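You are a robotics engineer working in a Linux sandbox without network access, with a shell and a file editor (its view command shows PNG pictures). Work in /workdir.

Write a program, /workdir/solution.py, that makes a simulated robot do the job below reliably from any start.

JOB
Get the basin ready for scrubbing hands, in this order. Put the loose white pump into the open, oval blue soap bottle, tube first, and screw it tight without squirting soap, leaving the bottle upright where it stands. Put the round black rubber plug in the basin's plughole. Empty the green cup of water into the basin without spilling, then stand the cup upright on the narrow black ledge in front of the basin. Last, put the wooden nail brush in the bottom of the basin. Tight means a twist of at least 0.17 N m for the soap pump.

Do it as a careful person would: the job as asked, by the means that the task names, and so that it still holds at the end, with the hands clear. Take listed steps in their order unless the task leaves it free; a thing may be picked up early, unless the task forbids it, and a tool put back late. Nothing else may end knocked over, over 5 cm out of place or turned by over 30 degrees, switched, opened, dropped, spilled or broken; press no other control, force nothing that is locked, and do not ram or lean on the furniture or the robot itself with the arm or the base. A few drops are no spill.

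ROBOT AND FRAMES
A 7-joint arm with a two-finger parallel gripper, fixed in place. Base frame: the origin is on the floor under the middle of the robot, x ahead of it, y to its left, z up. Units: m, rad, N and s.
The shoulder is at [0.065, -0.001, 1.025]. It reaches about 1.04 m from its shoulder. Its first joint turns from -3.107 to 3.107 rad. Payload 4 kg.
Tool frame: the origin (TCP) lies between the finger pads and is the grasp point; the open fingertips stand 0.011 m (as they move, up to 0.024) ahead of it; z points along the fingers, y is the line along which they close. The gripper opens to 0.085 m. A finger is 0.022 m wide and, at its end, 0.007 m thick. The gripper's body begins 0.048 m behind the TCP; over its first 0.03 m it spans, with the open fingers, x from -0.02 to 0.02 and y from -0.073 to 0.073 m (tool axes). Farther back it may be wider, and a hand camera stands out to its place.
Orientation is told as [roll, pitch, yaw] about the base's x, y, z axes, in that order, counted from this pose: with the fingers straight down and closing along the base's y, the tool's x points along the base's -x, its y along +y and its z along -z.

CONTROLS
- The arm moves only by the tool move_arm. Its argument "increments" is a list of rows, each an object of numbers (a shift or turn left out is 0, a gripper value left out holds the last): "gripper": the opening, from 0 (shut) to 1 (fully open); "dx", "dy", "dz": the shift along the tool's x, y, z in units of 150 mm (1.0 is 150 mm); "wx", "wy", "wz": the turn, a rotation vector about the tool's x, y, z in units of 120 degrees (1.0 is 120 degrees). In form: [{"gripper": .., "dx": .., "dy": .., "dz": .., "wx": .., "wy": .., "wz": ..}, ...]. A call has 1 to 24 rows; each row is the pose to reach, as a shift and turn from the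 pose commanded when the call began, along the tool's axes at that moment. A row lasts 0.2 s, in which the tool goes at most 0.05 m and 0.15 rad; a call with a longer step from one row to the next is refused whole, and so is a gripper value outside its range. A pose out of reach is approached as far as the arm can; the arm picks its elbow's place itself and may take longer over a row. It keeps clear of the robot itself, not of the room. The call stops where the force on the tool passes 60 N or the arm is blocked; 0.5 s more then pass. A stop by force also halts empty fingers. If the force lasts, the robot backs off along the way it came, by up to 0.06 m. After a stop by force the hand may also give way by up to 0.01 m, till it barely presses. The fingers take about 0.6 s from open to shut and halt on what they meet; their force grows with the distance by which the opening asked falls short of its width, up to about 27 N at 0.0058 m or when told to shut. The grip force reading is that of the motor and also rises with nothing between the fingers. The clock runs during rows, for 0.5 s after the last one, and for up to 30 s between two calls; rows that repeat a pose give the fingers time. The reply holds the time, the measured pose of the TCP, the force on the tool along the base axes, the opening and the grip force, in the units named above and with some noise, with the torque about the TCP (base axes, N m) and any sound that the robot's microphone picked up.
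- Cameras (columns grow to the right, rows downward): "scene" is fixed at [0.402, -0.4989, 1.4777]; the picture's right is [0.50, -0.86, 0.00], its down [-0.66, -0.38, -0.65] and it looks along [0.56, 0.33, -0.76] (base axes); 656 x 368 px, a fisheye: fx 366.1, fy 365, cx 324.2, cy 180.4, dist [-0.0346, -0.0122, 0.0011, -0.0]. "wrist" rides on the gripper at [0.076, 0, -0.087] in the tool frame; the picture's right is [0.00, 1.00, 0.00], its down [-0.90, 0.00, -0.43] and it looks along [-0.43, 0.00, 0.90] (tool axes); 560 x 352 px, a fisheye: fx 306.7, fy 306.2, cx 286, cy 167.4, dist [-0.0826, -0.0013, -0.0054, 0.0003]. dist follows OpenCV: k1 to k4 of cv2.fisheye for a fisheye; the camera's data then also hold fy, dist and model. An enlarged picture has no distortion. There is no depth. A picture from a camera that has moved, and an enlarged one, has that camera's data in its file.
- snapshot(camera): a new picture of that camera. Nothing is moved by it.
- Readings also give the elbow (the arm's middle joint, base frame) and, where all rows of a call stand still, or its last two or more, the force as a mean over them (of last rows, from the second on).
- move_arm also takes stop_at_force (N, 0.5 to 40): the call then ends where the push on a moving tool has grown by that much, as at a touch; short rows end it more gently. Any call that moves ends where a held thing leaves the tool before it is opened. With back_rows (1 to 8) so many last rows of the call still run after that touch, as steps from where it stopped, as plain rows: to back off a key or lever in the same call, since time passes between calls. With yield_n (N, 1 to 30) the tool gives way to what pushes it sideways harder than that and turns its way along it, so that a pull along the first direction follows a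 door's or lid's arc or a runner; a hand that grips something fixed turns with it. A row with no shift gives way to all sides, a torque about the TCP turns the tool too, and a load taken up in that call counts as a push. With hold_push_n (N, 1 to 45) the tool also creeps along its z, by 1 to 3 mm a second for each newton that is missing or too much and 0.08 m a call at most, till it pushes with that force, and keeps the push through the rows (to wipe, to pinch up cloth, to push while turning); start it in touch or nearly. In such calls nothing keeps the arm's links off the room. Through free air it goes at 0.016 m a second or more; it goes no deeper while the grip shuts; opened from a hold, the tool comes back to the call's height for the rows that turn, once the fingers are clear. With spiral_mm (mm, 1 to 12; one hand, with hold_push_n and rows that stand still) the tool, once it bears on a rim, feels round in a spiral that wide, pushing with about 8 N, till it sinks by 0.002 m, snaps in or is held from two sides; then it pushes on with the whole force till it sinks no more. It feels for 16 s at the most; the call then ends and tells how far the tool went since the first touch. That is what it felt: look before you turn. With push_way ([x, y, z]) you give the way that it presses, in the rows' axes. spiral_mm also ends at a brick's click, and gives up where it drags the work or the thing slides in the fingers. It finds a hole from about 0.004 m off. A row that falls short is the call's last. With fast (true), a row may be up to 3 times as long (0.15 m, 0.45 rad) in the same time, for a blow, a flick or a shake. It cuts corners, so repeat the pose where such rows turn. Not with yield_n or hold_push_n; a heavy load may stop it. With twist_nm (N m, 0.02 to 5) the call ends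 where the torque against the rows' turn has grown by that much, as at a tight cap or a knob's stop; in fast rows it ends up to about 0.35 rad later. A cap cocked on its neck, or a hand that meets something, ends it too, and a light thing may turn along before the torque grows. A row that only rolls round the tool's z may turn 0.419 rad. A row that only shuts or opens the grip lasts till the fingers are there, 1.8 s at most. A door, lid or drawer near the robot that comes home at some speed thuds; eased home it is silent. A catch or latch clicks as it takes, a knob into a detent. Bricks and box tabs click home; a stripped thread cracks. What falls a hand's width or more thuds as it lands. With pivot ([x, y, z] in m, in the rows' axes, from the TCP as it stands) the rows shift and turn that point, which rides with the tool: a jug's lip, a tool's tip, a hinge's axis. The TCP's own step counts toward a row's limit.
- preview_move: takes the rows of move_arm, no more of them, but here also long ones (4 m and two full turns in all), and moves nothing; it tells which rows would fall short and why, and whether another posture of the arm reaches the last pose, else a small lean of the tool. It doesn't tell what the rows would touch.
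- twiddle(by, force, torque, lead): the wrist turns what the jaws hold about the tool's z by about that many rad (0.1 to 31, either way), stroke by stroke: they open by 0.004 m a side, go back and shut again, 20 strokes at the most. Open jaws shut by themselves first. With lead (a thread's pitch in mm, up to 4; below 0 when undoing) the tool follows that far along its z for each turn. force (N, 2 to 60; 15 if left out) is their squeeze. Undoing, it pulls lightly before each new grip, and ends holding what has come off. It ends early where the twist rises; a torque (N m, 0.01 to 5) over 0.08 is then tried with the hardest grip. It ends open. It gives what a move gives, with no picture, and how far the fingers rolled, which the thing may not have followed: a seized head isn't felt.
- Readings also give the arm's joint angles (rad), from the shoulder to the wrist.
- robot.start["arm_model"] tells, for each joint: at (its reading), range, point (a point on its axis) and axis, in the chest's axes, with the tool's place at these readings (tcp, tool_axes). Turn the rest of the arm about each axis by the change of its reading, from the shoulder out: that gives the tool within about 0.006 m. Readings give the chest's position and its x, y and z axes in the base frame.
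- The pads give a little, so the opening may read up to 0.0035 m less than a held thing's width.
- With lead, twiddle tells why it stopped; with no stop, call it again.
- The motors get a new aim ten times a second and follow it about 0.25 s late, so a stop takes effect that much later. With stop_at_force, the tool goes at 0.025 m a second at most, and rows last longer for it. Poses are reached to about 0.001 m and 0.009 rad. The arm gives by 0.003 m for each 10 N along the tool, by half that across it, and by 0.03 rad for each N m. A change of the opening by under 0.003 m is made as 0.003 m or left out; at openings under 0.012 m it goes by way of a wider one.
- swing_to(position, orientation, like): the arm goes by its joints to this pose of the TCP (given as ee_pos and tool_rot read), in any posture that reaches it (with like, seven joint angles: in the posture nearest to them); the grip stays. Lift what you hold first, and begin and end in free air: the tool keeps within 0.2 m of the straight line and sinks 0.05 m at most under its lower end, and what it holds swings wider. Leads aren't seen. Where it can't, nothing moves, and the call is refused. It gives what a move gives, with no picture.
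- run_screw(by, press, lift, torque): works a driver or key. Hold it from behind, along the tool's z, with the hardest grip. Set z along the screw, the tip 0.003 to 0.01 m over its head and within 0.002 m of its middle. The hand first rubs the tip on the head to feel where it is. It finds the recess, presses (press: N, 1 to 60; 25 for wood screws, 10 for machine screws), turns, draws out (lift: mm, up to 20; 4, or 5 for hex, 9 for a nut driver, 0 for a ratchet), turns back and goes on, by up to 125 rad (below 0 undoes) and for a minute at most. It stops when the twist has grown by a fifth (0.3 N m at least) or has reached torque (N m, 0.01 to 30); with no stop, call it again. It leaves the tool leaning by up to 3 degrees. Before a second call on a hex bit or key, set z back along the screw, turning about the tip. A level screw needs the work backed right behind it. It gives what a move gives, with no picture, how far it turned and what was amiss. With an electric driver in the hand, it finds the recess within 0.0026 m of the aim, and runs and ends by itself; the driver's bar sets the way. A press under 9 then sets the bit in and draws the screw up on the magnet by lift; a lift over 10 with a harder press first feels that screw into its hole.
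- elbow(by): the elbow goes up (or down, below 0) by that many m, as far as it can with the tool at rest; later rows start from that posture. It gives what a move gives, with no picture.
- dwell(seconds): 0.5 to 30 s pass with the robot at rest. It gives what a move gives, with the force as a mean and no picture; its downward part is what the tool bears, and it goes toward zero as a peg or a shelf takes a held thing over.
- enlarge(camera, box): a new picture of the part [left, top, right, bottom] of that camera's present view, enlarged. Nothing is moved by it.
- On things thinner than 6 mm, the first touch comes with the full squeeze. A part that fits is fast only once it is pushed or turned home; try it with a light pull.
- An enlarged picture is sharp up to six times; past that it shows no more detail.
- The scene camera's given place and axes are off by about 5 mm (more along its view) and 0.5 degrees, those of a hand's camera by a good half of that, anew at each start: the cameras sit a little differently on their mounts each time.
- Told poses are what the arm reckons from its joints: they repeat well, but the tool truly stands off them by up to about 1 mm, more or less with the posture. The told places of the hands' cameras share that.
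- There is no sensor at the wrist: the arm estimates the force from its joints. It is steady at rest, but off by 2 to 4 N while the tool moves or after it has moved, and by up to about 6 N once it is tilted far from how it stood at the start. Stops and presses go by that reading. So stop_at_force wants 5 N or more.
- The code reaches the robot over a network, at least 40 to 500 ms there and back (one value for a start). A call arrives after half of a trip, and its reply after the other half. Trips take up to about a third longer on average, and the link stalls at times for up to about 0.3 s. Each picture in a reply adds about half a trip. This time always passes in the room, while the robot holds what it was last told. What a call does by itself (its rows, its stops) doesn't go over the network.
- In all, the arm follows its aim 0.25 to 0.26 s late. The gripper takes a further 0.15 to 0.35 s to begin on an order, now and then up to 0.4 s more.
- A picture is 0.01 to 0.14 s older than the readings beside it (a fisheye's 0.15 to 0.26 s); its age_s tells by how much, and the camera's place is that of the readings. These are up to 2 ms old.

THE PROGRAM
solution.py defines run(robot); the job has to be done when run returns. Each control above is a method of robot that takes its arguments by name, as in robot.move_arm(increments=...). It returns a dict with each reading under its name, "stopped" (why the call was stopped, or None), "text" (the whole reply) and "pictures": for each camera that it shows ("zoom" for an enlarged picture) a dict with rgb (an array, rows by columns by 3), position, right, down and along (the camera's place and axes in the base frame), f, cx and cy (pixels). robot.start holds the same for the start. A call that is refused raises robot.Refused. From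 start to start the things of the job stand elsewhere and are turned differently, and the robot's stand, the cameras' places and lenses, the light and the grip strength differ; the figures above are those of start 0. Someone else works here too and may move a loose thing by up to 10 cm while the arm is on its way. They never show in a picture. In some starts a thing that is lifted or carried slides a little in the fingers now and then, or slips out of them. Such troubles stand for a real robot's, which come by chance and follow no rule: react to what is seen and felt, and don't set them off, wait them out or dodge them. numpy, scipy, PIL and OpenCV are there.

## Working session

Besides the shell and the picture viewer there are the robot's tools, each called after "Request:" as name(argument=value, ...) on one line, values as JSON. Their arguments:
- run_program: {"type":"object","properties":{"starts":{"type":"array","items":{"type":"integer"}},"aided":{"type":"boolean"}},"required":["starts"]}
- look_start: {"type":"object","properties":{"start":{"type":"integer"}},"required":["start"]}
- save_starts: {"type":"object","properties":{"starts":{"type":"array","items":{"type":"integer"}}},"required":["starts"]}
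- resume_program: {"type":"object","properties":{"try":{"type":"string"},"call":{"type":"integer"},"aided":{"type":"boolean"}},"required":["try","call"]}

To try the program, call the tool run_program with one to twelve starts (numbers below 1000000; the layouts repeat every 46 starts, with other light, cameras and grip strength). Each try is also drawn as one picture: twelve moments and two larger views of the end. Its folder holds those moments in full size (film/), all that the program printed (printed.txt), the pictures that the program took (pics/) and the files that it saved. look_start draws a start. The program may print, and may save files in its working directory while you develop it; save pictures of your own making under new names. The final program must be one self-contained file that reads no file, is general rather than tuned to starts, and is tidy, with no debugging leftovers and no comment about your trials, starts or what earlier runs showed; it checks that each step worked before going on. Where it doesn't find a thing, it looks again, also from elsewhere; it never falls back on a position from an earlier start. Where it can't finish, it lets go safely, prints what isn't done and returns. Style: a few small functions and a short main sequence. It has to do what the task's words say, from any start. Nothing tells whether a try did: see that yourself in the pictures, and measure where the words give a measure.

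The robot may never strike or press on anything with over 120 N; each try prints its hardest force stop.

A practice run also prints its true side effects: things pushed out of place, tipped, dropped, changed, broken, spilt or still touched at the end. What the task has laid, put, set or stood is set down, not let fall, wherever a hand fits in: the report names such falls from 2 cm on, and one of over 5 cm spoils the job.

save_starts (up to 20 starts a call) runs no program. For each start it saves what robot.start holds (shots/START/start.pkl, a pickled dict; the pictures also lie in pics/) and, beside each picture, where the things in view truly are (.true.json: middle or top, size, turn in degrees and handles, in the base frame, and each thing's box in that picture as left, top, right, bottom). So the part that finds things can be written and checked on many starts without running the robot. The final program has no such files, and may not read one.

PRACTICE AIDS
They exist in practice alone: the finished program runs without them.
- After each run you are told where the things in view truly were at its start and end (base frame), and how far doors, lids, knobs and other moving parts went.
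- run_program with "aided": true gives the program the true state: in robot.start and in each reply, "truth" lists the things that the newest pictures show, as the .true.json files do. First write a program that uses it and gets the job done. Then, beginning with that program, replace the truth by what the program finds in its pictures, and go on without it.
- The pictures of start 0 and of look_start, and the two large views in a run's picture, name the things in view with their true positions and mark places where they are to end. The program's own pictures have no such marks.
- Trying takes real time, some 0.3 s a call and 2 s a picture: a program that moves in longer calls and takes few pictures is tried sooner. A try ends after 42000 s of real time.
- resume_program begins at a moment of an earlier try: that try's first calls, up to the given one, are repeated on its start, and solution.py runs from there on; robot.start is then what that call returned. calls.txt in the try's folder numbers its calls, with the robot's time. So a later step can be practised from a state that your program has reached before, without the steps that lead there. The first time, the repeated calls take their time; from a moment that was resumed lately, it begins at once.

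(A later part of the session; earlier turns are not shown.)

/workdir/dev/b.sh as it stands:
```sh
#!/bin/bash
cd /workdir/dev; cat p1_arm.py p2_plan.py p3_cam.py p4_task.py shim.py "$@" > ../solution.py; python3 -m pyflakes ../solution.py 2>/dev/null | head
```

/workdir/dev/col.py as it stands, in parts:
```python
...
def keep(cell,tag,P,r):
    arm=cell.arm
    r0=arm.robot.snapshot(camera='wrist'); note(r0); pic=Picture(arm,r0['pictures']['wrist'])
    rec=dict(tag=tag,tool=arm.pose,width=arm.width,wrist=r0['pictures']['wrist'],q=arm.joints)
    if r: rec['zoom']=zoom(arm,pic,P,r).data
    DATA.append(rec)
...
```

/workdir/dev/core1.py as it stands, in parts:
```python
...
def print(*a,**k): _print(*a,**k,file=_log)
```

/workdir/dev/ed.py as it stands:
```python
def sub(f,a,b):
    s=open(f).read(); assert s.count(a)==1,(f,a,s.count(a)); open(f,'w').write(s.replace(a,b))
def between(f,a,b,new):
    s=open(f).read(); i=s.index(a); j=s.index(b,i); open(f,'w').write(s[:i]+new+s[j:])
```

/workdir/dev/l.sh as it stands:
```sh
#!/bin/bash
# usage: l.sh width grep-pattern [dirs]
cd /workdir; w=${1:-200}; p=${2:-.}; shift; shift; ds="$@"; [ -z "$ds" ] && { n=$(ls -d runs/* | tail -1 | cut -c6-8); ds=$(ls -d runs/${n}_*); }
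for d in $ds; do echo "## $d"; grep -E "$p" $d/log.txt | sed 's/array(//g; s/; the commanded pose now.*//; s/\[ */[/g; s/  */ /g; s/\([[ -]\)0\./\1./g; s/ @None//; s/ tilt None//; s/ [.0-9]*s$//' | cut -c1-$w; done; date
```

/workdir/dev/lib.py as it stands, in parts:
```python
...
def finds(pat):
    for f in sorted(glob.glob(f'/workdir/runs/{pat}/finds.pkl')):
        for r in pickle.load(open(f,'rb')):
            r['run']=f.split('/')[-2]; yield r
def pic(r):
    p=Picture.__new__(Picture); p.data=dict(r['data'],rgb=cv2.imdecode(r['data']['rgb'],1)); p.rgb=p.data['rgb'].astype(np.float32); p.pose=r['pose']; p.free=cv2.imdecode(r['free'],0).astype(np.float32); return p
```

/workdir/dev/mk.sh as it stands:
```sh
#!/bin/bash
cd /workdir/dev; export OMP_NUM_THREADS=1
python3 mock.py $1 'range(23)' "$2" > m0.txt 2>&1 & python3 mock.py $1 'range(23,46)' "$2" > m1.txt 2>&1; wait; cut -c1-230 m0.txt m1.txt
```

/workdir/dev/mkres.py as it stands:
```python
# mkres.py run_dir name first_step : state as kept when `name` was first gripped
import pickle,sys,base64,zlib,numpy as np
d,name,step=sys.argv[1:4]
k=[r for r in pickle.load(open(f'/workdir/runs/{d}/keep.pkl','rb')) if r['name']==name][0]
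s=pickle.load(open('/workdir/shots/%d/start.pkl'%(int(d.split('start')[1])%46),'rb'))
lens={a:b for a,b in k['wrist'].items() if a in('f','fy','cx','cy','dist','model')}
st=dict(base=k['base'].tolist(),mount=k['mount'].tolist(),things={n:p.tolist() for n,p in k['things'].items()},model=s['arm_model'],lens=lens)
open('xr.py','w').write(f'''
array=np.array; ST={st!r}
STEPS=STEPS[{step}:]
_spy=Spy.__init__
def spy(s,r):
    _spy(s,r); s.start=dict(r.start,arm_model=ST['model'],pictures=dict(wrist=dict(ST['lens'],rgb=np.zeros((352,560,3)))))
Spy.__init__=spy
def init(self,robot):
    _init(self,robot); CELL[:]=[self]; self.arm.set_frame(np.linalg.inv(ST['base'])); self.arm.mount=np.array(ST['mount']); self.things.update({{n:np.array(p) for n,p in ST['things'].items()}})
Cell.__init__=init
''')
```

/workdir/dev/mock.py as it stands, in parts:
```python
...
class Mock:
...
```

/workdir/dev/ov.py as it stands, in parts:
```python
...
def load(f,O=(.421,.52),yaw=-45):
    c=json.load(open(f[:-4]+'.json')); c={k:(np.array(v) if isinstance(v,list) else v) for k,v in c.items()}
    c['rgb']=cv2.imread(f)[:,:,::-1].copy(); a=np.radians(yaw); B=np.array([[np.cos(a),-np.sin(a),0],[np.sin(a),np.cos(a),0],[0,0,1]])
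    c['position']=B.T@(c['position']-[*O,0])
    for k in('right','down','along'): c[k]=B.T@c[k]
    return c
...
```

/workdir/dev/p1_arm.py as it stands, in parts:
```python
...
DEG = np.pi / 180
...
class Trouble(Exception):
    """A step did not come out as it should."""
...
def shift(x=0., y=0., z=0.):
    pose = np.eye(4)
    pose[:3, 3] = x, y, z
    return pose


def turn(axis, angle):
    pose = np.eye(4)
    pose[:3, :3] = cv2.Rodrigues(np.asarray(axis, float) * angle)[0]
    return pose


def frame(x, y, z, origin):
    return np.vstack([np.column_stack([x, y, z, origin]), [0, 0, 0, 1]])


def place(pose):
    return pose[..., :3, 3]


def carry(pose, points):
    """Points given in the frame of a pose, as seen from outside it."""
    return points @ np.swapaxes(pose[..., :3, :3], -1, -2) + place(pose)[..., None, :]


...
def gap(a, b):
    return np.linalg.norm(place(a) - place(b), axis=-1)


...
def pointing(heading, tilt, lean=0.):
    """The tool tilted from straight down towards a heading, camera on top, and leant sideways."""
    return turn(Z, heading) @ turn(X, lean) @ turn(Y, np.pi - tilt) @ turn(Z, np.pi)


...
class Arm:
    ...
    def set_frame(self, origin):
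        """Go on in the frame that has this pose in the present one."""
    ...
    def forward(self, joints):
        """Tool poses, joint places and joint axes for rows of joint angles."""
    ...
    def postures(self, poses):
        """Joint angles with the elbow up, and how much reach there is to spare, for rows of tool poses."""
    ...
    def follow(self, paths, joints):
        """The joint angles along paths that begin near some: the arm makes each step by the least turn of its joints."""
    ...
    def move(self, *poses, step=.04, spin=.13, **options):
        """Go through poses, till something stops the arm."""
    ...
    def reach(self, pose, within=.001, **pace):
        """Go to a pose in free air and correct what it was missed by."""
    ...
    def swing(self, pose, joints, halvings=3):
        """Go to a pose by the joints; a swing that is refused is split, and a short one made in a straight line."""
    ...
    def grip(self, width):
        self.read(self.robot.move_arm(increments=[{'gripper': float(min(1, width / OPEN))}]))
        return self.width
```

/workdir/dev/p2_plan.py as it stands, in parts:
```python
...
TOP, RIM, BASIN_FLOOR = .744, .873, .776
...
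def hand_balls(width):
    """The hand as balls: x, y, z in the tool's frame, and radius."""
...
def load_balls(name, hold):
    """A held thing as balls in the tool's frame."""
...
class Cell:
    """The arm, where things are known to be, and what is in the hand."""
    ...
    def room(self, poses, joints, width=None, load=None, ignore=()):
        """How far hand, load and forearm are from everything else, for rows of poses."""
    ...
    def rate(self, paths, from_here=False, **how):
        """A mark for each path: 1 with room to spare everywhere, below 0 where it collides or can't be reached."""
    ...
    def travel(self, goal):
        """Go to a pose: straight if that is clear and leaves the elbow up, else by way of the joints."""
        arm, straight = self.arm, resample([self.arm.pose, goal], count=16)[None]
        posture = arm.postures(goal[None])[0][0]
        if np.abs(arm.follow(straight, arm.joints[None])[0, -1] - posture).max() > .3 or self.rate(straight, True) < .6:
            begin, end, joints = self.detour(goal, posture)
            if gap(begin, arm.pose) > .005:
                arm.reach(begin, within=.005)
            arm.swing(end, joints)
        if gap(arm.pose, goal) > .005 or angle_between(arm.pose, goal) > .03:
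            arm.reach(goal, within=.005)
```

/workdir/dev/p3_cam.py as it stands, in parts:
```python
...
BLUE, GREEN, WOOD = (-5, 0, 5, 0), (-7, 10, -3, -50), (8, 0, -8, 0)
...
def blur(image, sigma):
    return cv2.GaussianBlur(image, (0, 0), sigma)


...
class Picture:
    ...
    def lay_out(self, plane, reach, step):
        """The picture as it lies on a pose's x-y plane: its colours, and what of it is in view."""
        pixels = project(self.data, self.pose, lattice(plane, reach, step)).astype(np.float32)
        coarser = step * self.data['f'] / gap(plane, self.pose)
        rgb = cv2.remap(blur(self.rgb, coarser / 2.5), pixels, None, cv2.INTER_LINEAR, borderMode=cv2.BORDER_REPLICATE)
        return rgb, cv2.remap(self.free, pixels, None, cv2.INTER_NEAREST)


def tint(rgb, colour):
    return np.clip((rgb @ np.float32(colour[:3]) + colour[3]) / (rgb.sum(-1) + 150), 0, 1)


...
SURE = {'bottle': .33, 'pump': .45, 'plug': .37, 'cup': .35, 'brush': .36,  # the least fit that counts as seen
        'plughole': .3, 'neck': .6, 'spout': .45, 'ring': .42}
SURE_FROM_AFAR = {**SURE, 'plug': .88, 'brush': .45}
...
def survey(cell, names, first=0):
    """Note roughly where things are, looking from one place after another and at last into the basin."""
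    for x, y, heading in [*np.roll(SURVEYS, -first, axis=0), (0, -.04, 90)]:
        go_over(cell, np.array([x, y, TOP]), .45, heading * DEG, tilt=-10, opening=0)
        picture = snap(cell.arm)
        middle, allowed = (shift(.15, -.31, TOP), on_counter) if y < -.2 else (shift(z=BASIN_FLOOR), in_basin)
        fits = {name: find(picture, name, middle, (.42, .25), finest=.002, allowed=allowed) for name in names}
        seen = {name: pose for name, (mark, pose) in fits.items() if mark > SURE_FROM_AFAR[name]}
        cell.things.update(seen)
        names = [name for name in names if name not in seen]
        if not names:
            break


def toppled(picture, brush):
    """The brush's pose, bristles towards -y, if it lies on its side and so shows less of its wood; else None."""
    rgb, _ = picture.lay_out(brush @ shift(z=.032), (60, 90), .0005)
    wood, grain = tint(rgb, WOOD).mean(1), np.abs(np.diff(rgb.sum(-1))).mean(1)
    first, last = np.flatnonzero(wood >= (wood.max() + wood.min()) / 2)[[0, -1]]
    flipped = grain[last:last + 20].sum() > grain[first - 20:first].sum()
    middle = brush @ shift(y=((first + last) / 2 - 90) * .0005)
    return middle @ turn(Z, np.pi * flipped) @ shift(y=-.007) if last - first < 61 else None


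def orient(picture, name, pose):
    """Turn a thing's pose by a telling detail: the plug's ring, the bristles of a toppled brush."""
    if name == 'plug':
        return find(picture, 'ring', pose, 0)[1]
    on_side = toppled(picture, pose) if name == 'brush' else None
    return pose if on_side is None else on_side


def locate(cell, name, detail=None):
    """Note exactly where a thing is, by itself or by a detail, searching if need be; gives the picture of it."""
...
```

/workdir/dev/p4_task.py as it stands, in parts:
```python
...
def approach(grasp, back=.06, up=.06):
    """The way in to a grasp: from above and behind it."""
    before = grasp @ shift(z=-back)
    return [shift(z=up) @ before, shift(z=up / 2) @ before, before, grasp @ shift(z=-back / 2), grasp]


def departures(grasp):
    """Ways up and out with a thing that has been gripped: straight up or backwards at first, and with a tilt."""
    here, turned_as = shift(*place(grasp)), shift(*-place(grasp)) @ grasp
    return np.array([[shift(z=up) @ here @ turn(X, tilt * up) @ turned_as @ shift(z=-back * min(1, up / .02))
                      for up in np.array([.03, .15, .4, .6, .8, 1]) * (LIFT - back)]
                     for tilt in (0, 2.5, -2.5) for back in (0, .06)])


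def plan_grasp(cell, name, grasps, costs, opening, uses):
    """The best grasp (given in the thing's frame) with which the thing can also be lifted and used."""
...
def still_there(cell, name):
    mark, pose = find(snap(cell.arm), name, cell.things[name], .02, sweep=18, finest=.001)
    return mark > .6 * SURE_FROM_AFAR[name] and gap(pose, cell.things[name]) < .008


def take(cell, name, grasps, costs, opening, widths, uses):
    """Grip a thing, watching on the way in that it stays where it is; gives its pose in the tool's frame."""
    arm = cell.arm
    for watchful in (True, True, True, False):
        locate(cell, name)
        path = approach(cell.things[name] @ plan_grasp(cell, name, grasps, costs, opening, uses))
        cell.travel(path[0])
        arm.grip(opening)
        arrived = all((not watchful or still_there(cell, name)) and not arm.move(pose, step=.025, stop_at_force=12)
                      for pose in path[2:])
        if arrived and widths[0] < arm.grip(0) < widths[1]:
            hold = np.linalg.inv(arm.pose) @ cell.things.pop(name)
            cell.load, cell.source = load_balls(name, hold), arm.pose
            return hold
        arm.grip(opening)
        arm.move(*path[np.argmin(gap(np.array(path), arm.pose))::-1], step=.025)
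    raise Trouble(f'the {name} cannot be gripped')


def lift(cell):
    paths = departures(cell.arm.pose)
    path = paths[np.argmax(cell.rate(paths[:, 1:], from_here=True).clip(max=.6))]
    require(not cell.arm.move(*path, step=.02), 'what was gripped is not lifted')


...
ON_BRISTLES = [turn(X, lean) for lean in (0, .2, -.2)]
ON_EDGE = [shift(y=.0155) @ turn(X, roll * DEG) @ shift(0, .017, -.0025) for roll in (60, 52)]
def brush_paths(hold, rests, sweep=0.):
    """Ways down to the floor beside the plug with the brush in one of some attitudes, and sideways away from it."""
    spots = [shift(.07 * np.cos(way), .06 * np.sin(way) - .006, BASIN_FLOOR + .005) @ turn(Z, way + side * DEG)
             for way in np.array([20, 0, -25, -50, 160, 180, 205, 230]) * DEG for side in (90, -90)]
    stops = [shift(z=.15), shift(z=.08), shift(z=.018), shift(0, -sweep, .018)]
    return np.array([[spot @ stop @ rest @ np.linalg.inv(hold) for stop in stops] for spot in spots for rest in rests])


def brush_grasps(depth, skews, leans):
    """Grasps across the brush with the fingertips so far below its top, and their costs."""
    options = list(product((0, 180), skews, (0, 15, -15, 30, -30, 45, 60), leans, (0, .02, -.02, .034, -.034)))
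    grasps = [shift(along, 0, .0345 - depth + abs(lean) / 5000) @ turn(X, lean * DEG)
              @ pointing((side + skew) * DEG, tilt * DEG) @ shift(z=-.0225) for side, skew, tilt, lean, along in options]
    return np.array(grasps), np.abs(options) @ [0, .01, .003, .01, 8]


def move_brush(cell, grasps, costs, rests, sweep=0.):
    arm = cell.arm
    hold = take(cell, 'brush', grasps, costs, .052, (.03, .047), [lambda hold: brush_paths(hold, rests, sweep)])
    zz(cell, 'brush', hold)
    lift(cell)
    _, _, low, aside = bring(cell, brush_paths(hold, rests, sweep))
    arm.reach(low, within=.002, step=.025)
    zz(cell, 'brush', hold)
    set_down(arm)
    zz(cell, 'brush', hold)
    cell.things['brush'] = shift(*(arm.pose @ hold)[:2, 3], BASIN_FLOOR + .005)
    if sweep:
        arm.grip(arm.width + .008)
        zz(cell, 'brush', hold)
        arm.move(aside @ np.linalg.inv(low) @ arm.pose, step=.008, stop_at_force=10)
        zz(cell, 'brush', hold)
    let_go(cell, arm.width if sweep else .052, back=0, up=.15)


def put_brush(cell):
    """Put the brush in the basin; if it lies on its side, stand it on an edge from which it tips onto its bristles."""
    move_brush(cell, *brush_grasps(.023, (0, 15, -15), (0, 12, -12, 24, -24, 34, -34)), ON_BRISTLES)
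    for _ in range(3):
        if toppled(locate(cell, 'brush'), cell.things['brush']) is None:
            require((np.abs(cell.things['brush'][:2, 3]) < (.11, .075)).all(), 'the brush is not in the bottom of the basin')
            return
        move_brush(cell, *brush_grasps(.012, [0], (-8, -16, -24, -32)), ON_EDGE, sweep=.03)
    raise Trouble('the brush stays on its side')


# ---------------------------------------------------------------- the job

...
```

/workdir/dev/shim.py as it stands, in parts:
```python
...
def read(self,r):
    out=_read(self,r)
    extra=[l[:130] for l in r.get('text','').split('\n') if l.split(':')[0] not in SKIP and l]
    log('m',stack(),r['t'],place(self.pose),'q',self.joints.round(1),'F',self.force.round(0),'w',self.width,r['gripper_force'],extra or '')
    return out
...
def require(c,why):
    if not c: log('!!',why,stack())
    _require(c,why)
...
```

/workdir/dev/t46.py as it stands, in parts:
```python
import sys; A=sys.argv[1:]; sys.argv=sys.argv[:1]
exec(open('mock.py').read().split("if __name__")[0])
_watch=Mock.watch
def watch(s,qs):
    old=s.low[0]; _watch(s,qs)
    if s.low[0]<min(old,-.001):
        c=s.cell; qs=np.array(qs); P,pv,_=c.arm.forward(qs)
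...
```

```bash
cd /workdir/dev; cat > e1.py <<'E'
from ed import *
sub('p2_plan.py','''            arm.reach(goal, within=.005)
''','''            arm.reach(goal, within=.005)
        elbow, planned = arm.forward(np.array([arm.joints, posture]))[1][:, 3]
        if np.linalg.norm(elbow - planned) > .025:
            arm.swing(goal, posture)
''')
sub('p2_plan.py','Go to a pose: straight if that is clear and leaves the elbow up, else by way of the joints.','Go to a pose and end with the elbow up: straight if that is clear, else by way of the joints.')
between('p3_cam.py','def toppled','def orient','''def toppled(picture, brush):
    """The brush's pose unless it stands on its bristles: on its side (bristles towards -y) less wood shows,
    on its back the wood is speckled."""
    rgb, _ = picture.lay_out(brush @ shift(z=.032), (60, 90), .0005)
    wood, light = tint(rgb, WOOD).mean(1), rgb.sum(-1)
    first, last = np.flatnonzero(wood >= (wood.max() + wood.min()) / 2)[[0, -1]]
    if last - first > 60:
        speckle = np.abs(blur(light, .8) - blur(light, 2.5)) / (blur(light, 2.5) + 30)
        return brush if np.percentile(speckle[70:111], 80) > .04 else None
    grain = np.abs(np.diff(light)).mean(1)
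    flipped = grain[last:last + 20].sum() > grain[first - 20:first].sum()
    return brush @ shift(y=((first + last) / 2 - 90) * .0005) @ turn(Z, np.pi * flipped) @ shift(y=-.007)


''')
sub('p3_cam.py','''        middle, allowed = (shift(.15, -.31, TOP), on_counter) if y < -.2 else (shift(z=BASIN_FLOOR), in_basin)
''','''        middle, allowed, sure = ((shift(.15, -.31, TOP), on_counter, SURE_FROM_AFAR) if y < -.2 else
                                 (shift(z=BASIN_FLOOR + .002), in_basin, SURE))
''')
sub('p3_cam.py','if mark > SURE_FROM_AFAR[name]}','if mark > sure[name]}')
between('p4_task.py','def take(','def lift(','''def close_in(cell, name, path, widths, watchful):
    """Go in to a grasp and shut the fingers, unless the thing has moved; tells whether it is held."""
    arm = cell.arm
    for pose in path[2:]:
        if watchful and not still_there(cell, name):
            return False
        if arm.move(pose, step=.025, stop_at_force=12):
            break
    else:
        if widths[0] < arm.grip(0) < widths[1]:
            return True
    arm.missed.append(path[-1])
    return False


def take(cell, name, grasps, costs, opening, widths, uses):
    """Find a thing and grip it; gives its pose in the tool's frame."""
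    arm = cell.arm
    for watchful in (True, True, True, False):
        locate(cell, name)
        path = approach(cell.things[name] @ plan_grasp(cell, name, grasps, costs, opening, uses))
        cell.travel(path[0])
        arm.grip(opening)
        if close_in(cell, name, path, widths, watchful):
            hold = np.linalg.inv(arm.pose) @ cell.things.pop(name)
            cell.load, cell.source = load_balls(name, hold), arm.pose
            return hold
        arm.grip(opening)
        arm.move(*path[np.argmin(gap(np.array(path), arm.pose))::-1], step=.025)
    raise Trouble(f'the {name} cannot be gripped')


''')
between('p4_task.py','def brush_grasps','def move_brush','''def brush_grasps(depth, skews, leans):
    """Grasps across the brush with the fingertips so far below its top but off the ground, and their costs."""
    options = list(product((0, 180), skews, (0, 15, -15, 30, -30, 45, 60), leans, (0, .02, -.02, .034, -.034)))
    grasps = np.array([shift(along, 0, .024) @ turn(X, lean * DEG) @ shift(z=.0105 - depth)
                       @ pointing((side + skew) * DEG, tilt * DEG) @ shift(z=-.0225)
                       for side, skew, tilt, lean, along in options])
    grasps[:, 2, 3] += np.maximum(.0065 - carry(grasps, hand_balls(.052)[:4, :3])[..., 2].min(1), 0)
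    return grasps, np.abs(options) @ [0, .01, .003, .01, 8]


''')
between('p4_task.py','def put_brush','# ---------------------------------------------------------------- the job','''def put_brush(cell):
    """Put the brush in the basin; if it has toppled, roll it over an edge at a time till it is on its bristles."""
    move_brush(cell, *brush_grasps(.023, (0, 15, -15), (0, 12, -12, 24, -24, 33, -33)), ON_BRISTLES)
    for _ in range(5):
        if toppled(locate(cell, 'brush'), cell.things['brush']) is None:
            require((np.abs(cell.things['brush'][:2, 3]) < (.11, .075)).all(), 'the brush is not in the bottom of the basin')
            return
        move_brush(cell, *brush_grasps(.011, [0], (-8, -16, -24)), ON_EDGE, sweep=.03)
    raise Trouble('the brush does not come to stand on its bristles')


''')
E
python3 e1.py; cat > t54.py <<'E'
exec(open('lib.py').read())
A=[]
for r in finds('0[3-6][0-9]_*'):
    f=r['finds'][0]
    if 'look_at' in r['where'] and f['name']=='brush' and f['true'] is not None and np.linalg.norm((place(f['found'])-place(f['true']))[:2])<.015:
        p=pic(r); rgb,_=p.lay_out(f['found']@shift(z=.032),(60,90),.0005); g=rgb.sum(-1); wood=tint(rgb,WOOD).mean(1)
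        first, last = np.flatnonzero(wood >= (wood.max() + wood.min()) / 2)[[0, -1]]
        v=np.percentile((np.abs(blur(g,.8)-blur(g,2.5))/(blur(g,2.5)+30))[70:111],80)
        A.append((round(float(v),3),int(last-first),r['run']))
print(sorted(a for a in A if a[1]>60)[-12:]); print(sorted(a[1] for a in A))
E
python3 t54.py; python3 mkres.py 065_start236 brush 5; cat >> xr.py <<'E'
def put_brush2(cell):
    cell.things['brush']=shift(-.0635,.0172,.781); cell.things['plug']=cell.things['plughole']
    for _ in range(5):
        if toppled(locate(cell, 'brush'), cell.things['brush']) is None: return
        move_brush(cell, *brush_grasps(.011, [0], (-8, -16, -24)), ON_EDGE, sweep=.03)
STEPS=[(put_brush2,[],'x')]
E
./b.sh xr.py
```

```text
[(0.019, 70, '065_start357'), (0.019, 72, '045_start217'), (0.019, 72, '065_start236'), (0.02, 70, '059_start229'), (0.021, 69, '065_start237'), (0.021, 70, '034_start214'), (0.021, 72, '034_start214'), (0.069, 68, '065_start236'), (0.072, 68, '065_start236'), (0.073, 68, '065_start236'), (0.078, 67, '065_start236'), (0.106, 66, '065_start236')]
[38, 39, 39, 39, 39, 39, 39, 40, 40, 40, 40, 40, 40, 40, 40, 40, 40, 40, 40, 40, 40, 41, 41, 41, 41, 41, 41, 41, 42, 42, 46, 47, 47, 47, 47, 47, 48, 48, 51, 66, 67, 68, 68, 68, 69, 69, 69, 69, 69, 69, 69, 69, 70, 70, 70, 70, 70, 70, 70, 70, 70, 70, 70, 70, 70, 70, 70, 70, 70, 70, 70, 70, 70, 70, 70, 70, 70, 70, 70, 70, 70, 70, 70, 70, 70, 70, 70, 70, 70, 70, 71, 71, 71, 71, 71, 71, 71, 71, 71, 71, 71, 71, 71, 71, 71, 71, 71, 71, 71, 71, 71, 71, 71, 71, 71, 71, 71, 71, 71, 71, 71, 71, 71, 71, 71, 71, 71, 71, 71, 71, 71, 71, 71, 71, 71, 71, 72, 72, 72, 72, 72, 72, 72, 72, 72, 72, 72, 72, 72, 72, 72, 72, 72, 73, 74]
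```

Request:
resume_program(try="065_start236", call=352, aided=true)

```text
start 236: the program ran to its end; ended at 669 s after 32 calls; force stops 0; side effects: nail brush tipped; picture: runs/068_start236/film.png
truly, at the start (base frame, m): blue soap bottle middle [0.289, 0.441, 0.805], turned -51.0 degrees; rubber basin plug middle [0.401, 0.296, 0.763], turned -152.0 degrees; plughole top [0.454, 0.62, 0.772], turned -45.0 degrees; plastic cup middle [0.554, 0.321, 0.794], turned 95.0 degrees; white basin middle [0.457, 0.627, 0.808], turned -45.0 degrees; basin ledge top [0.284, 0.454, 0.744], turned -45.0 degrees; nail brush middle [0.232, 0.516, 0.761], turned -150.0 degrees; basin top [0.457, 0.627, 0.78], turned -45.0 degrees
truly, at the end (base frame, m): blue soap bottle middle [0.296, 0.446, 0.805], turned -55.0 degrees; rubber basin plug middle [0.454, 0.621, 0.791], turned 76.0 degrees; plughole top [0.454, 0.62, 0.772], turned -45.0 degrees; plastic cup middle [0.361, 0.374, 0.794], turned 118.0 degrees; white basin middle [0.457, 0.627, 0.808], turned -45.0 degrees; nail brush middle [0.421, 0.683, 0.798], turned -155.0 degrees; basin top [0.457, 0.627, 0.78], turned -45.0 degrees; tap knob middle [0.532, 0.697, 1.034], turned to 0.0 degrees (shut 0.0, open 90.0); soap pump head middle [0.295, 0.454, 0.895], slid to -0.0 (shut 0.0, open 0.011); soap pump middle [0.296, 0.446, 0.813], turned -175.0 degrees
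truly, parts that move: tap knob turns from 0 (shut) to 90 (open) degrees: 0 at the start, 0 to 0 on the way, 0 at the end; soap pump head slides from 0 (shut) to 11 (open) mm: -0 at the start, -0 to 0.7 on the way, -0 at the end; spare pump head slides from 0 (shut) to 11 (open) mm: -0 at the start, -0 to -0 on the way, -0 at the end
put_brush2: there is no way to take the brush
put_brush2: there is no way to take the brush
put_brush2: there is no way to take the brush
put_brush2: there is no way to take the brush
Not done: x
```

```bash
cd /workdir/dev; ./l.sh 170 'look_at|H |!!|grip<take|set_down|FAIL|stopp'
```

```text
## runs/068_start236
m grip<go_over<look_at<locat 635.1 [-.0406 -.0051 .9141] q [1. .9 .1 .9 -.4 .9 .8] F [1. -1. 1.] w .0847 .1 
 f look_at<locate<put_brush2 brush .49 [-.0635 .017 ] 70 off .2 err [2.3 3.2] -0 z .798 tilt 177
m grip<go_over<look_at<locat 637.0 [-.0405 -.0052 .9139] q [1. .9 .1 .9 -.4 .9 .8] F [1. -1. 1.] w .0847 .1 
 f look_at<locate<take<move_b brush .50 [-.0632 .0173] 70 off .4 err [2.5 3.5] -0 z .798 tilt 177
!! there is no way to take the brush plan_grasp<take<move_brush
m grip<go_over<look_at<locat 644.0 [-.0419 -.0037 .914 ] q [1. .9 .1 .9 -.4 1. .8] F [1. 1. 2.] w .0847 .1 
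 f look_at<locate<put_brush2 brush .51 [-.0634 .0173] 70 off .2 err [2.3 3.5] -0 z .798 tilt 177
m grip<go_over<look_at<locat 645.9 [-.0419 -.0037 .9141] q [1. .9 .1 .9 -.4 1. .8] F [1. 1. 2.] w .0847 .0 
 f look_at<locate<take<move_b brush .51 [-.0633 .0172] 70 off .2 err [2.4 3.3] -0 z .798 tilt 177
!! there is no way to take the brush plan_grasp<take<move_brush
m grip<go_over<look_at<locat 652.9 [-.0428 -.0042 .9139] q [1. .9 .1 .9 -.4 .9 .8] F [1. -1. .] w .0847 .0 
 f look_at<locate<put_brush2 brush .51 [-.0635 .0171] 70 off .1 err [2.3 3.3] -0 z .798 tilt 177
m grip<go_over<look_at<locat 654.7 [-.0427 -.0041 .9139] q [1. .9 .1 .9 -.4 .9 .8] F [1. -1. .] w .0847 .1 
 f look_at<locate<take<move_b brush .51 [-.0634 .0171] 70 off .1 err [2.4 3.3] -0 z .798 tilt 177
!! there is no way to take the brush plan_grasp<take<move_brush
m grip<go_over<look_at<locat 663.1 [-.0421 -.004 .9147] q [1. .9 .1 .9 -.4 .9 .8] F [. . 1.] w .0847 .0 
 f look_at<locate<put_brush2 brush .51 [-.063 .0175] 70 off .5 err [2.7 3.7] -0 z .798 tilt 177
m grip<go_over<look_at<locat 664.7 [-.0421 -.004 .9147] q [1. .9 .1 .9 -.4 .9 .8] F [. . 1.] w .0847 .0 
 f look_at<locate<take<move_b brush .53 [-.063 .0173] 70 off .2 err [2.7 3.5] -0 z .798 tilt 177
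!! there is no way to take the brush plan_grasp<take<move_brush
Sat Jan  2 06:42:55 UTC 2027
```

```bash
cd /workdir/dev; cat > t57.py <<'E'
import sys; A=sys.argv[1:]; sys.argv=sys.argv[:1]
exec(open('mock.py').read().split("if __name__")[0])
k=[r for r in pickle.load(open('/workdir/runs/065_start236/keep.pkl','rb')) if r['name']=='brush'][0]
r=Mock(236%46); c=r.cell=Cell(r); c.arm.set_frame(np.linalg.inv(k['base'])); c.things.update(k['things']); c.things['plug']=c.things['plughole']
print(c.arm.pivots[1],{n:place(p) for n,p in c.things.items()})
for yaw in (70,250):
  c.things['brush']=shift(-.0635,.0172,.781)@turn(Z,yaw*DEG)
  leans=(0,-8,-16,-24,-32)
  options = list(product((0, 180), (0,), (0, 15, -15, 30, -30, 45, 60), leans, (0, .02, -.02, .034, -.034)))
  g,costs=brush_grasps(.011,(0,),leans)
  paths=np.array([approach(c.things['brush']@x) for x in g]); m=c.rate(paths,width=.052,ignore=['brush'])
  up,sp=c.arm.postures(paths[:,0]); J=c.arm.follow(paths,up)
  for i in np.argsort(costs-m)[:8]:
    hold=np.linalg.inv(g[i]); u=c.rate(brush_paths(hold,ON_EDGE,.03),width=.052,ignore=['brush'])
    print(options[i],'mark %.2f cost %.2f'%(m[i],costs[i]),'room %.1f'%(c.room(paths[i],J[i],.052,ignore=['brush']).min()*1000),'spare %.3f'%sp[i],'use %.2f'%u.max(),'away %.2f'%c.rate(departures(paths[i,-1]),width=.052,ignore=['brush']).max(),J[i,0].round(1))
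E
python3 t57.py
```

```text
[ 0.167 -0.725  1.025] {'plughole': array([ 0.003, -0.006,  0.772]), 'bottle': array([ 0.015, -0.241,  0.744]), 'spout': array([ 0.015, -0.241,  0.744]), 'plug': array([ 0.003, -0.006,  0.772]), 'cup': array([ 0.111, -0.247,  0.744])}
(0, 0, 15, 0, -0.034) mark 0.85 cost 0.32 room 21.9 spare 0.025 use 0.52 away 1.00 [ 1.2  1.  -0.   0.6  0.2  1.4 -0.8]
(180, 0, -15, 0, -0.034) mark 0.85 cost 0.32 room 21.9 spare 0.025 use 0.24 away 1.00 [ 1.2  1.  -0.   0.6  0.2  1.4  2.4]
(0, 0, 30, 0, 0.034) mark 0.73 cost 0.36 room 18.1 spare 0.055 use 0.12 away 0.71 [ 1.2  1.  -0.   0.8  0.4  1.  -1. ]
(180, 0, -30, 0, 0.034) mark 0.73 cost 0.36 room 18.1 spare 0.055 use -0.13 away 0.76 [ 1.2  1.  -0.   0.8  0.4  1.   2.2]
(0, 0, 15, 0, -0.02) mark 0.53 cost 0.21 room 15.3 spare 0.016 use 0.16 away 0.84 [ 1.2  1.1 -0.   0.5  0.2  1.4 -0.8]
(180, 0, -15, 0, -0.02) mark 0.53 cost 0.21 room 15.3 spare 0.016 use 0.15 away 0.84 [ 1.2  1.1 -0.   0.5  0.2  1.4  2.4]
(0, 0, 30, 0, 0) mark 0.39 cost 0.09 room 9.7 spare 0.077 use 0.07 away 0.56 [ 1.3  0.9 -0.   1.   0.5  1.  -1. ]
(0, 0, 30, 0, 0.02) mark 0.55 cost 0.25 room 13.7 spare 0.064 use 0.11 away 0.57 [ 1.2  0.9 -0.   0.9  0.4  1.  -1. ]
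(0, 0, -15, 0, 0.034) mark 0.85 cost 0.32 room 21.9 spare 0.025 use -0.51 away 1.00 [ 1.2  1.  -0.   0.6  0.2  1.4  2.4]
(180, 0, 15, 0, 0.034) mark 0.85 cost 0.32 room 21.9 spare 0.025 use 0.37 away 1.00 [ 1.2  1.  -0.   0.6  0.2  1.4 -0.8]
(180, 0, 15, -8, 0.034) mark 0.85 cost 0.40 room 21.3 spare 0.060 use 0.31 away 0.95 [ 1.1  0.9 -0.   0.8  0.1  1.1 -0.7]
(0, 0, -15, -8, 0.034) mark 0.85 cost 0.40 room 21.3 spare 0.060 use -0.08 away 0.95 [ 1.1  0.9 -0.   0.8  0.1  1.1  2.4]
(180, 0, 30, -8, 0.034) mark 0.90 cost 0.44 room 22.4 spare 0.133 use 0.34 away 1.00 [ 1.3  0.7 -0.   1.3  0.4  0.7 -1.1]
(180, 0, 15, -16, 0.034) mark 0.85 cost 0.48 room 21.3 spare 0.095 use 0.30 away 0.86 [ 1.1  0.8 -0.   1.1 -0.1  0.9 -0.6]
(0, 0, -15, -8, 0) mark 0.49 cost 0.12 room 12.3 spare 0.036 use 0.44 away 0.56 [ 1.1  1.  -0.   0.7  0.1  1.2  2.4]
(0, 0, -30, 0, -0.034) mark 0.73 cost 0.36 room 18.1 spare 0.055 use -0.13 away 0.76 [ 1.2  1.  -0.   0.8  0.4  1.   2.2]
```

```bash
cd /workdir/dev; sed -i 's/(-8, -16, -24)/(0, -8, -16, -24)/' p4_task.py xr.py; ./b.sh xr.py; time ./mk.sh 5 '[0,100,101]'
```

```text
1 100 put_brush FAIL there is no clear way [travel<bring<move_brush<put_brush] [-0.17, -0.23, -14]
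2 100 put_brush ROOM -0.002 move_brush<put_brush
3 100 put_brush ROOM -0.002 move_brush<put_brush
6 100 put_brush ROOM -0.005 move_brush<put_brush
8 100 put_brush ROOM -0.007 reach<travel<bring<move_brush
10 100 put_brush ROOM -0.004 move_brush<put_brush
11 100 put_brush ROOM -0.004 move_brush<put_brush
12 100 put_brush ROOM -0.004 move_brush<put_brush
13 100 put_brush ROOM -0.004 move_brush<put_brush
14 100 put_brush ROOM -0.005 reach<travel<bring<move_brush
19 100 put_brush ROOM -0.005 move_brush<put_brush
20 100 put_brush ROOM -0.004 move_brush<put_brush
21 100 put_brush ROOM -0.007 reach<travel<bring<move_brush
22 100 put_brush ROOM -0.004 move_brush<put_brush
1 101 put_brush ROOM -0.004 move_brush<put_brush
3 101 put_brush ROOM -0.005 reach<travel<bring<move_brush
6 101 put_brush ROOM -0.002 move_brush<put_brush
7 101 put_brush ROOM -0.004 move_brush<put_brush
10 101 put_brush ROOM -0.012 lift<move_brush<put_brush
13 101 put_brush ROOM -0.004 move_brush<put_brush
14 101 put_brush ROOM -0.004 move_brush<put_brush
17 101 put_brush ROOM -0.004 move_brush<put_brush
18 101 put_brush ROOM -0.002 reach<travel<take<take
21 101 put_brush ROOM -0.004 move_brush<put_brush
22 101 put_brush ROOM -0.004 move_brush<put_brush
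25 of 69 time 53
25 100 put_brush ROOM -0.003 reach<travel<bring<move_brush
26 100 put_brush ROOM -0.005 move_brush<put_brush | SHORT 0.006 0.00 let_go<let_go<move_brush<put_brush
29 100 put_brush ROOM -0.002 move_brush<put_brush
30 100 put_brush ROOM -0.004 move_brush<put_brush
31 100 put_brush ROOM -0.005 move_brush<put_brush | SHORT 0.006 0.00 let_go<let_go<move_brush<put_brush
33 100 put_brush ROOM -0.004 move_brush<put_brush
36 100 put_brush FAIL there is no clear way [travel<bring<move_brush<put_brush] [-0.17, -0.26, 167]
38 100 put_brush ROOM -0.005 move_brush<put_brush | SHORT 0.006 0.00 let_go<let_go<move_brush<put_brush
42 100 put_brush ROOM -0.003 move_brush<put_brush
43 100 put_brush ROOM -0.005 move_brush<put_brush
24 101 put_brush ROOM -0.002 move_brush<put_brush
25 101 put_brush ROOM -0.006 reach<travel<bring<move_brush
28 101 put_brush ROOM -0.004 reach<travel<bring<move_brush
32 101 put_brush ROOM -0.004 move_brush<put_brush
39 101 put_brush ROOM -0.002 move_brush<put_brush
40 101 put_brush ROOM -0.004 move_brush<put_brush
44 101 put_brush ROOM -0.010 let_go<let_go<move_brush<put_brush
45 101 put_brush ROOM -0.008 reach<travel<bring<move_brush
18 of 69 time 53
real	1m47.313s
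user	3m24.986s
sys	0m2.883s
```

Request:
resume_program(try="065_start236", call=352, aided=true)

```text
start 236: the program ran to its end; ended at 1051 s after 243 calls; force stops 0; side effects: nail brush tipped; picture: runs/069_start236/film.png
truly, at the start (base frame, m): blue soap bottle middle [0.289, 0.441, 0.805], turned -51.0 degrees; rubber basin plug middle [0.401, 0.296, 0.763], turned -152.0 degrees; plughole top [0.454, 0.62, 0.772], turned -45.0 degrees; plastic cup middle [0.554, 0.321, 0.794], turned 95.0 degrees; white basin middle [0.457, 0.627, 0.808], turned -45.0 degrees; basin ledge top [0.284, 0.454, 0.744], turned -45.0 degrees; nail brush middle [0.232, 0.516, 0.761], turned -150.0 degrees; basin top [0.457, 0.627, 0.78], turned -45.0 degrees
truly, at the end (base frame, m): rubber basin plug middle [0.454, 0.621, 0.791], turned 76.0 degrees; plughole top [0.454, 0.62, 0.772], turned -45.0 degrees; plastic cup middle [0.361, 0.374, 0.794], turned 118.0 degrees; white basin middle [0.457, 0.627, 0.808], turned -45.0 degrees; nail brush middle [0.42, 0.682, 0.798], turned -154.0 degrees; basin top [0.457, 0.627, 0.78], turned -45.0 degrees; tap knob middle [0.532, 0.697, 1.034], turned to 0.0 degrees (shut 0.0, open 90.0); soap pump head middle [0.295, 0.454, 0.895], slid to -0.0 (shut 0.0, open 0.011)
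truly, parts that move: tap knob turns from 0 (shut) to 90 (open) degrees: 0 at the start, 0 to 0 on the way, 0 at the end; soap pump head slides from 0 (shut) to 11 (open) mm: -0 at the start, -0 to -0 on the way, -0 at the end
put_brush2: the brush cannot be gripped
put_brush2: the brush cannot be gripped
put_brush2: the brush cannot be gripped
put_brush2: the brush cannot be gripped
Not done: x
```

```bash
cd /workdir/dev; ./l.sh 170 ' f look_at|H |!!|grip<close|set_down|FAIL|stopp'
```

```text
## runs/069_start236
 f look_at<locate<put_brush2 brush .59 [-.0631 .0172] 70 off .4 err [2.6 3.4] -0 z .798 tilt 177
 f look_at<locate<take<move_b brush .55 [-.0633 .0173] 70 off .2 err [2.5 3.5] -0 z .798 tilt 177
m grip<close_in<take<move_br 654.4 [-.0771 -.0196 .827 ] q [1.2 1.1 . .7 .2 1.1 -.8] F [. -1. 2.] w .0281 30.5 
 f look_at<locate<take<move_b brush .57 [-.0635 .0173] 70 off .2 err [2.3 3.5] -0 z .798 tilt 177
m grip<close_in<take<move_br 680.9 [-.0654 .0118 .8273] q [1.2 1.2 . .4 .2 1.3 -.8] F [. -. 2.] w .0281 30.7 
 f look_at<locate<take<move_b brush .58 [-.0626 .0167] 70 off 1.0 err [2.4 3.6] -0 z .798 tilt 176
m grip<close_in<take<move_br 704.7 [-.0649 .0117 .8273] q [1.2 1.2 . .5 .2 1.2 -.8] F [. . 1.] w .0281 30.5 
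 f look_at<locate<take<move_b brush .59 [-.0636 .0168] 70 off 1.0 err [. 3.7] 0 z .798 tilt 176
m grip<close_in<take<move_br 727.9 [-.0661 .0122 .8273] q [1.2 1.2 . .5 .2 1.2 -.8] F [1. 1. 1.] w .0281 30.9 
 f look_at<locate<put_brush2 brush .58 [-.0628 .0162] 70 off 1.2 err [2.2 3.1] 0 z .798 tilt 177
 f look_at<locate<take<move_b brush .58 [-.0625 .0163] 70 off .4 err [2.6 3.2] -0 z .798 tilt 177
m grip<close_in<take<move_br 759.8 [-.0649 .0105 .827 ] q [1.2 1.2 . .5 .1 1.2 -.8] F [1. -. 1.] w .0281 30.9 
 f look_at<locate<take<move_b brush .58 [-.0635 .0172] 70 off 1.4 err [.8 4.8] 0 z .798 tilt 176
m grip<close_in<take<move_br 783.7 [-.0654 .0118 .8271] q [1.2 1.2 . .5 .2 1.2 -.7] F [2. -2. 3.] w .0281 31.3 
 f look_at<locate<take<move_b brush .59 [-.0641 .0171] 71 off .6 err [1. 4.] 0 z .798 tilt 177
m grip<close_in<take<move_br 807.5 [-.0658 .0116 .8274] q [1.2 1.2 . .5 .1 1.2 -.7] F [. 1. 2.] w .0281 30.8 
 f look_at<locate<take<move_b brush .60 [-.065 .0174] 71 off 1.0 err [. 4.3] 0 z .798 tilt 177
m grip<close_in<take<move_br 830.5 [-.0674 .012 .8272] q [1.2 1.2 . .5 .1 1.2 -.7] F [1. -2. 2.] w .0281 30.7 
 f look_at<locate<put_brush2 brush .58 [-.0661 .0176] 71 off 2.7 err [.3 4.5] 0 z .798 tilt 177
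 f look_at<locate<take<move_b brush .59 [-.0661 .0179] 71 off .2 err [.4 4.8] 0 z .798 tilt 177
m grip<close_in<take<move_br 862.9 [-.0681 .0124 .8273] q [1.2 1.2 . .5 .2 1.2 -.7] F [. . 2.] w .0281 31.4 
 f look_at<locate<take<move_b brush .58 [-.0665 .0182] 71 off .5 err [.7 4.4] 0 z .798 tilt 177
m grip<close_in<take<move_br 886.7 [-.0679 .0126 .8274] q [1.2 1.2 . .5 .1 1.3 -.7] F [1. 1. 2.] w .0281 31.0 
 f look_at<locate<take<move_b brush .60 [-.065 .018] 71 off 1.5 err [2.2 4.2] -1 z .798 tilt 177
m grip<close_in<take<move_br 910.5 [-.0679 .0129 .8279] q [1.2 1.2 . .4 .2 1.3 -.7] F [1. -1. 5.] w .0281 30.8 
 f look_at<locate<take<move_b brush .61 [-.0669 .0186] 71 off 2.0 err [.3 4.8] 0 z .798 tilt 177
m grip<close_in<take<move_br 933.6 [-.0688 .0129 .8275] q [1.2 1.2 . .4 .2 1.3 -.7] F [. -1. 3.] w .0281 31.0 
 f look_at<locate<put_brush2 brush .58 [-.0659 .0176] 70 off 2.4 err [.5 4.5] -0 z .798 tilt 177
 f look_at<locate<take<move_b brush .57 [-.0657 .0176] 71 off .2 err [.7 4.5] 0 z .798 tilt 177
m grip<close_in<take<move_br 966.2 [-.0678 .012 .8273] q [1.2 1.2 . .5 .2 1.2 -.7] F [2. -1. 4.] w .0281 31.2 
 f look_at<locate<take<move_b brush .59 [-.0664 .0181] 71 off .8 err [.8 4.3] 0 z .798 tilt 177
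m grip<close_in<take<move_br 991.4 [-.0681 .0125 .8273] q [1.2 1.2 . .5 .2 1.2 -.7] F [1. -3. 3.] w .0281 30.8 
 f look_at<locate<take<move_b brush .60 [-.0651 .0172] 71 off 1.6 err [2. 3.3] 0 z .798 tilt 177
m grip<close_in<take<move_br 1020.2 [-.0669 .0116 .8273] q [1.2 1.2 . .5 .1 1.2 -.7] F [-. 1. 3.] w .0281 30.9 
 f look_at<locate<take<move_b brush .58 [-.0636 .0169] 71 off 1.5 err [2.8 3.8] 0 z .798 tilt 177
m grip<close_in<take<move_br 1043.5 [-.0663 .0113 .8268] q [1.2 1.2 . .5 .2 1.2 -.7] F [-. 1. .] w .0281 31.2 
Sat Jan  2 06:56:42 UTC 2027
```

```bash
cd /workdir/dev; python3 - <<'E'
from ed import *
sub('p4_task.py','''    hold = take(cell, 'brush', grasps, costs, .052, (.03, .047), [lambda hold: brush_paths(hold, rests, sweep)])''','''    widths = (.026 if sweep else .03, .047)  # the bristles are narrower than the wood
    hold = take(cell, 'brush', grasps, costs, .052, widths, [lambda hold: brush_paths(hold, rests, sweep)])''')
E
./b.sh xr.py; python3 t46.py 6,100,5 8,100,5 10,101,5 44,101,5 45,101,5 19,100,5 | cut -c1-250
```

```text
6,100,5
   watch<move_brush<put_brush hand -0.027 ball [ 0.012 -0.001  0.026  0.017] load at [ 0.075 -0.025  0.805] row 2 4 | forearm 0.118 [ 0.3   -0.047  1.04 ] 4 q [ 0.6  1.3 -0.   0.7 -0.8  1.4  0.1] [ 0.5  1.2 -0.   0.7 -0.8  1.4  0.1]
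['put_brush ROOM -0.005 watch<move_brush<put_brush']
8,100,5
   watch<reach<travel<take hand 0.043 ball [ 0.     0.    -0.31   0.044]  at [-0.188 -0.446  1.111] row 4 5 | forearm -0.007 [ 0.063 -0.582  1.423] 0 q [ 1.6  0.2 -0.   2.   1.   0.9  0.3] [ 1.8  0.6 -0.   1.9  1.1  0.9 -0.1]
   watch<reach<travel<bring hand 0.044 ball [ 0.055  0.025 -0.154  0.024]  at [-0.141 -0.333  1.125] row 2 6 | forearm -0.007 [ 0.08  -0.596  1.43 ] 0 q [ 1.7  0.4 -0.   1.9  1.   0.9  0.2] [ 1.5  0.1 -0.   1.9  0.8  1.1  0.7]
['put_brush ROOM -0.007 watch<reach<travel<bring']
10,101,5
   watch<lift<move_brush<put_brush hand -0.012 ball [ 0.     0.    -0.23   0.044]  at [-0.188 -0.346  1.134] row 8 9 | forearm -0.001 [-0.191 -0.389  1.164] 4 q [1.7 0.7 0.2 1.9 1.2 0.3 2.7] [ 1.2  0.5 -0.5  1.8  1.1  0.8  3. ]
['put_brush ROOM -0.012 watch<lift<move_brush<put_brush']
44,101,5
   watch<let_go<let_go<move_brush hand 0.006 ball [ 0.     0.    -0.31   0.044]  at [-0.15  -0.192  1.157] row 6 7 | forearm -0.010 [-0.15  -0.192  1.157] 4 q [ 1.2  1.1  0.   1.   1.1  1.  -0.6] [ 1.2  1.  -0.   1.   1.   1.2 -0.4]
['put_brush ROOM -0.010 watch<let_go<let_go<move_brush']
45,101,5
   watch<lift<move_brush<put_brush hand 0.015 ball [ 0.006 -0.034 -0.028  0.013]  at [-0.176 -0.186  0.841] row 0 8 | forearm -0.002 [-0.076 -0.581  1.411] 0 q [1.5 0.7 0.1 2.1 2.  0.3 2.2] [1.8 0.4 0.2 2.3 1.8 0.5 2.2]
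   watch<reach<travel<bring hand 0.050 ball [0.065 0.006 0.02  0.017] load at [-0.082 -0.222  0.92 ] row 0 6 | forearm -0.008 [-0.053 -0.585  1.42 ] 0 q [1.7 0.4 0.2 2.3 2.  0.5 2.1] [1.1 0.1 0.2 2.5 2.9 0.3 1.7]
['put_brush ROOM -0.008 watch<reach<travel<bring']
19,100,5
   watch<move_brush<put_brush hand -0.027 ball [ 0.012 -0.001  0.026  0.017] load at [ 0.075 -0.025  0.805] row 2 4 | forearm 0.118 [ 0.3   -0.047  1.04 ] 4 q [ 0.5  1.3  0.   0.6 -0.8  1.5  0.1] [ 0.5  1.3  0.   0.6 -0.8  1.5  0.1]
['put_brush ROOM -0.005 watch<move_brush<put_brush']
```

Request:
resume_program(try="065_start236", call=352, aided=true)

```text
start 236: the program ran to its end; ended at 893 s after 167 calls; force stops 0; side effects: none; picture: runs/070_start236/film.png
truly, at the start (base frame, m): blue soap bottle middle [0.289, 0.441, 0.805], turned -51.0 degrees; rubber basin plug middle [0.401, 0.296, 0.763], turned -152.0 degrees; plughole top [0.454, 0.62, 0.772], turned -45.0 degrees; plastic cup middle [0.554, 0.321, 0.794], turned 95.0 degrees; white basin middle [0.457, 0.627, 0.808], turned -45.0 degrees; basin ledge top [0.284, 0.454, 0.744], turned -45.0 degrees; nail brush middle [0.232, 0.516, 0.761], turned -150.0 degrees; basin top [0.457, 0.627, 0.78], turned -45.0 degrees
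truly, at the end (base frame, m): blue soap bottle middle [0.296, 0.446, 0.805], turned -55.0 degrees; rubber basin plug middle [0.454, 0.621, 0.791], turned 76.0 degrees; plughole top [0.454, 0.62, 0.772], turned -45.0 degrees; plastic cup middle [0.361, 0.374, 0.794], turned 118.0 degrees; white basin middle [0.457, 0.627, 0.808], turned -45.0 degrees; nail brush middle [0.422, 0.681, 0.798], turned -157.0 degrees; basin top [0.457, 0.627, 0.78], turned -45.0 degrees; soap pump head middle [0.295, 0.454, 0.895], slid to -0.0 (shut 0.0, open 0.011); soap pump middle [0.296, 0.446, 0.813], turned -175.0 degrees; tap knob middle [0.532, 0.697, 1.034], turned to 0.0 degrees (shut 0.0, open 90.0)
truly, parts that move: tap knob turns from 0 (shut) to 90 (open) degrees: 0 at the start, 0 to 0 on the way, 0 at the end; soap pump head slides from 0 (shut) to 11 (open) mm: -0 at the start, -0 to -0 on the way, -0 at the end; spare pump head slides from 0 (shut) to 11 (open) mm: -0 at the start, -0 to -0 on the way, -0 at the end
```

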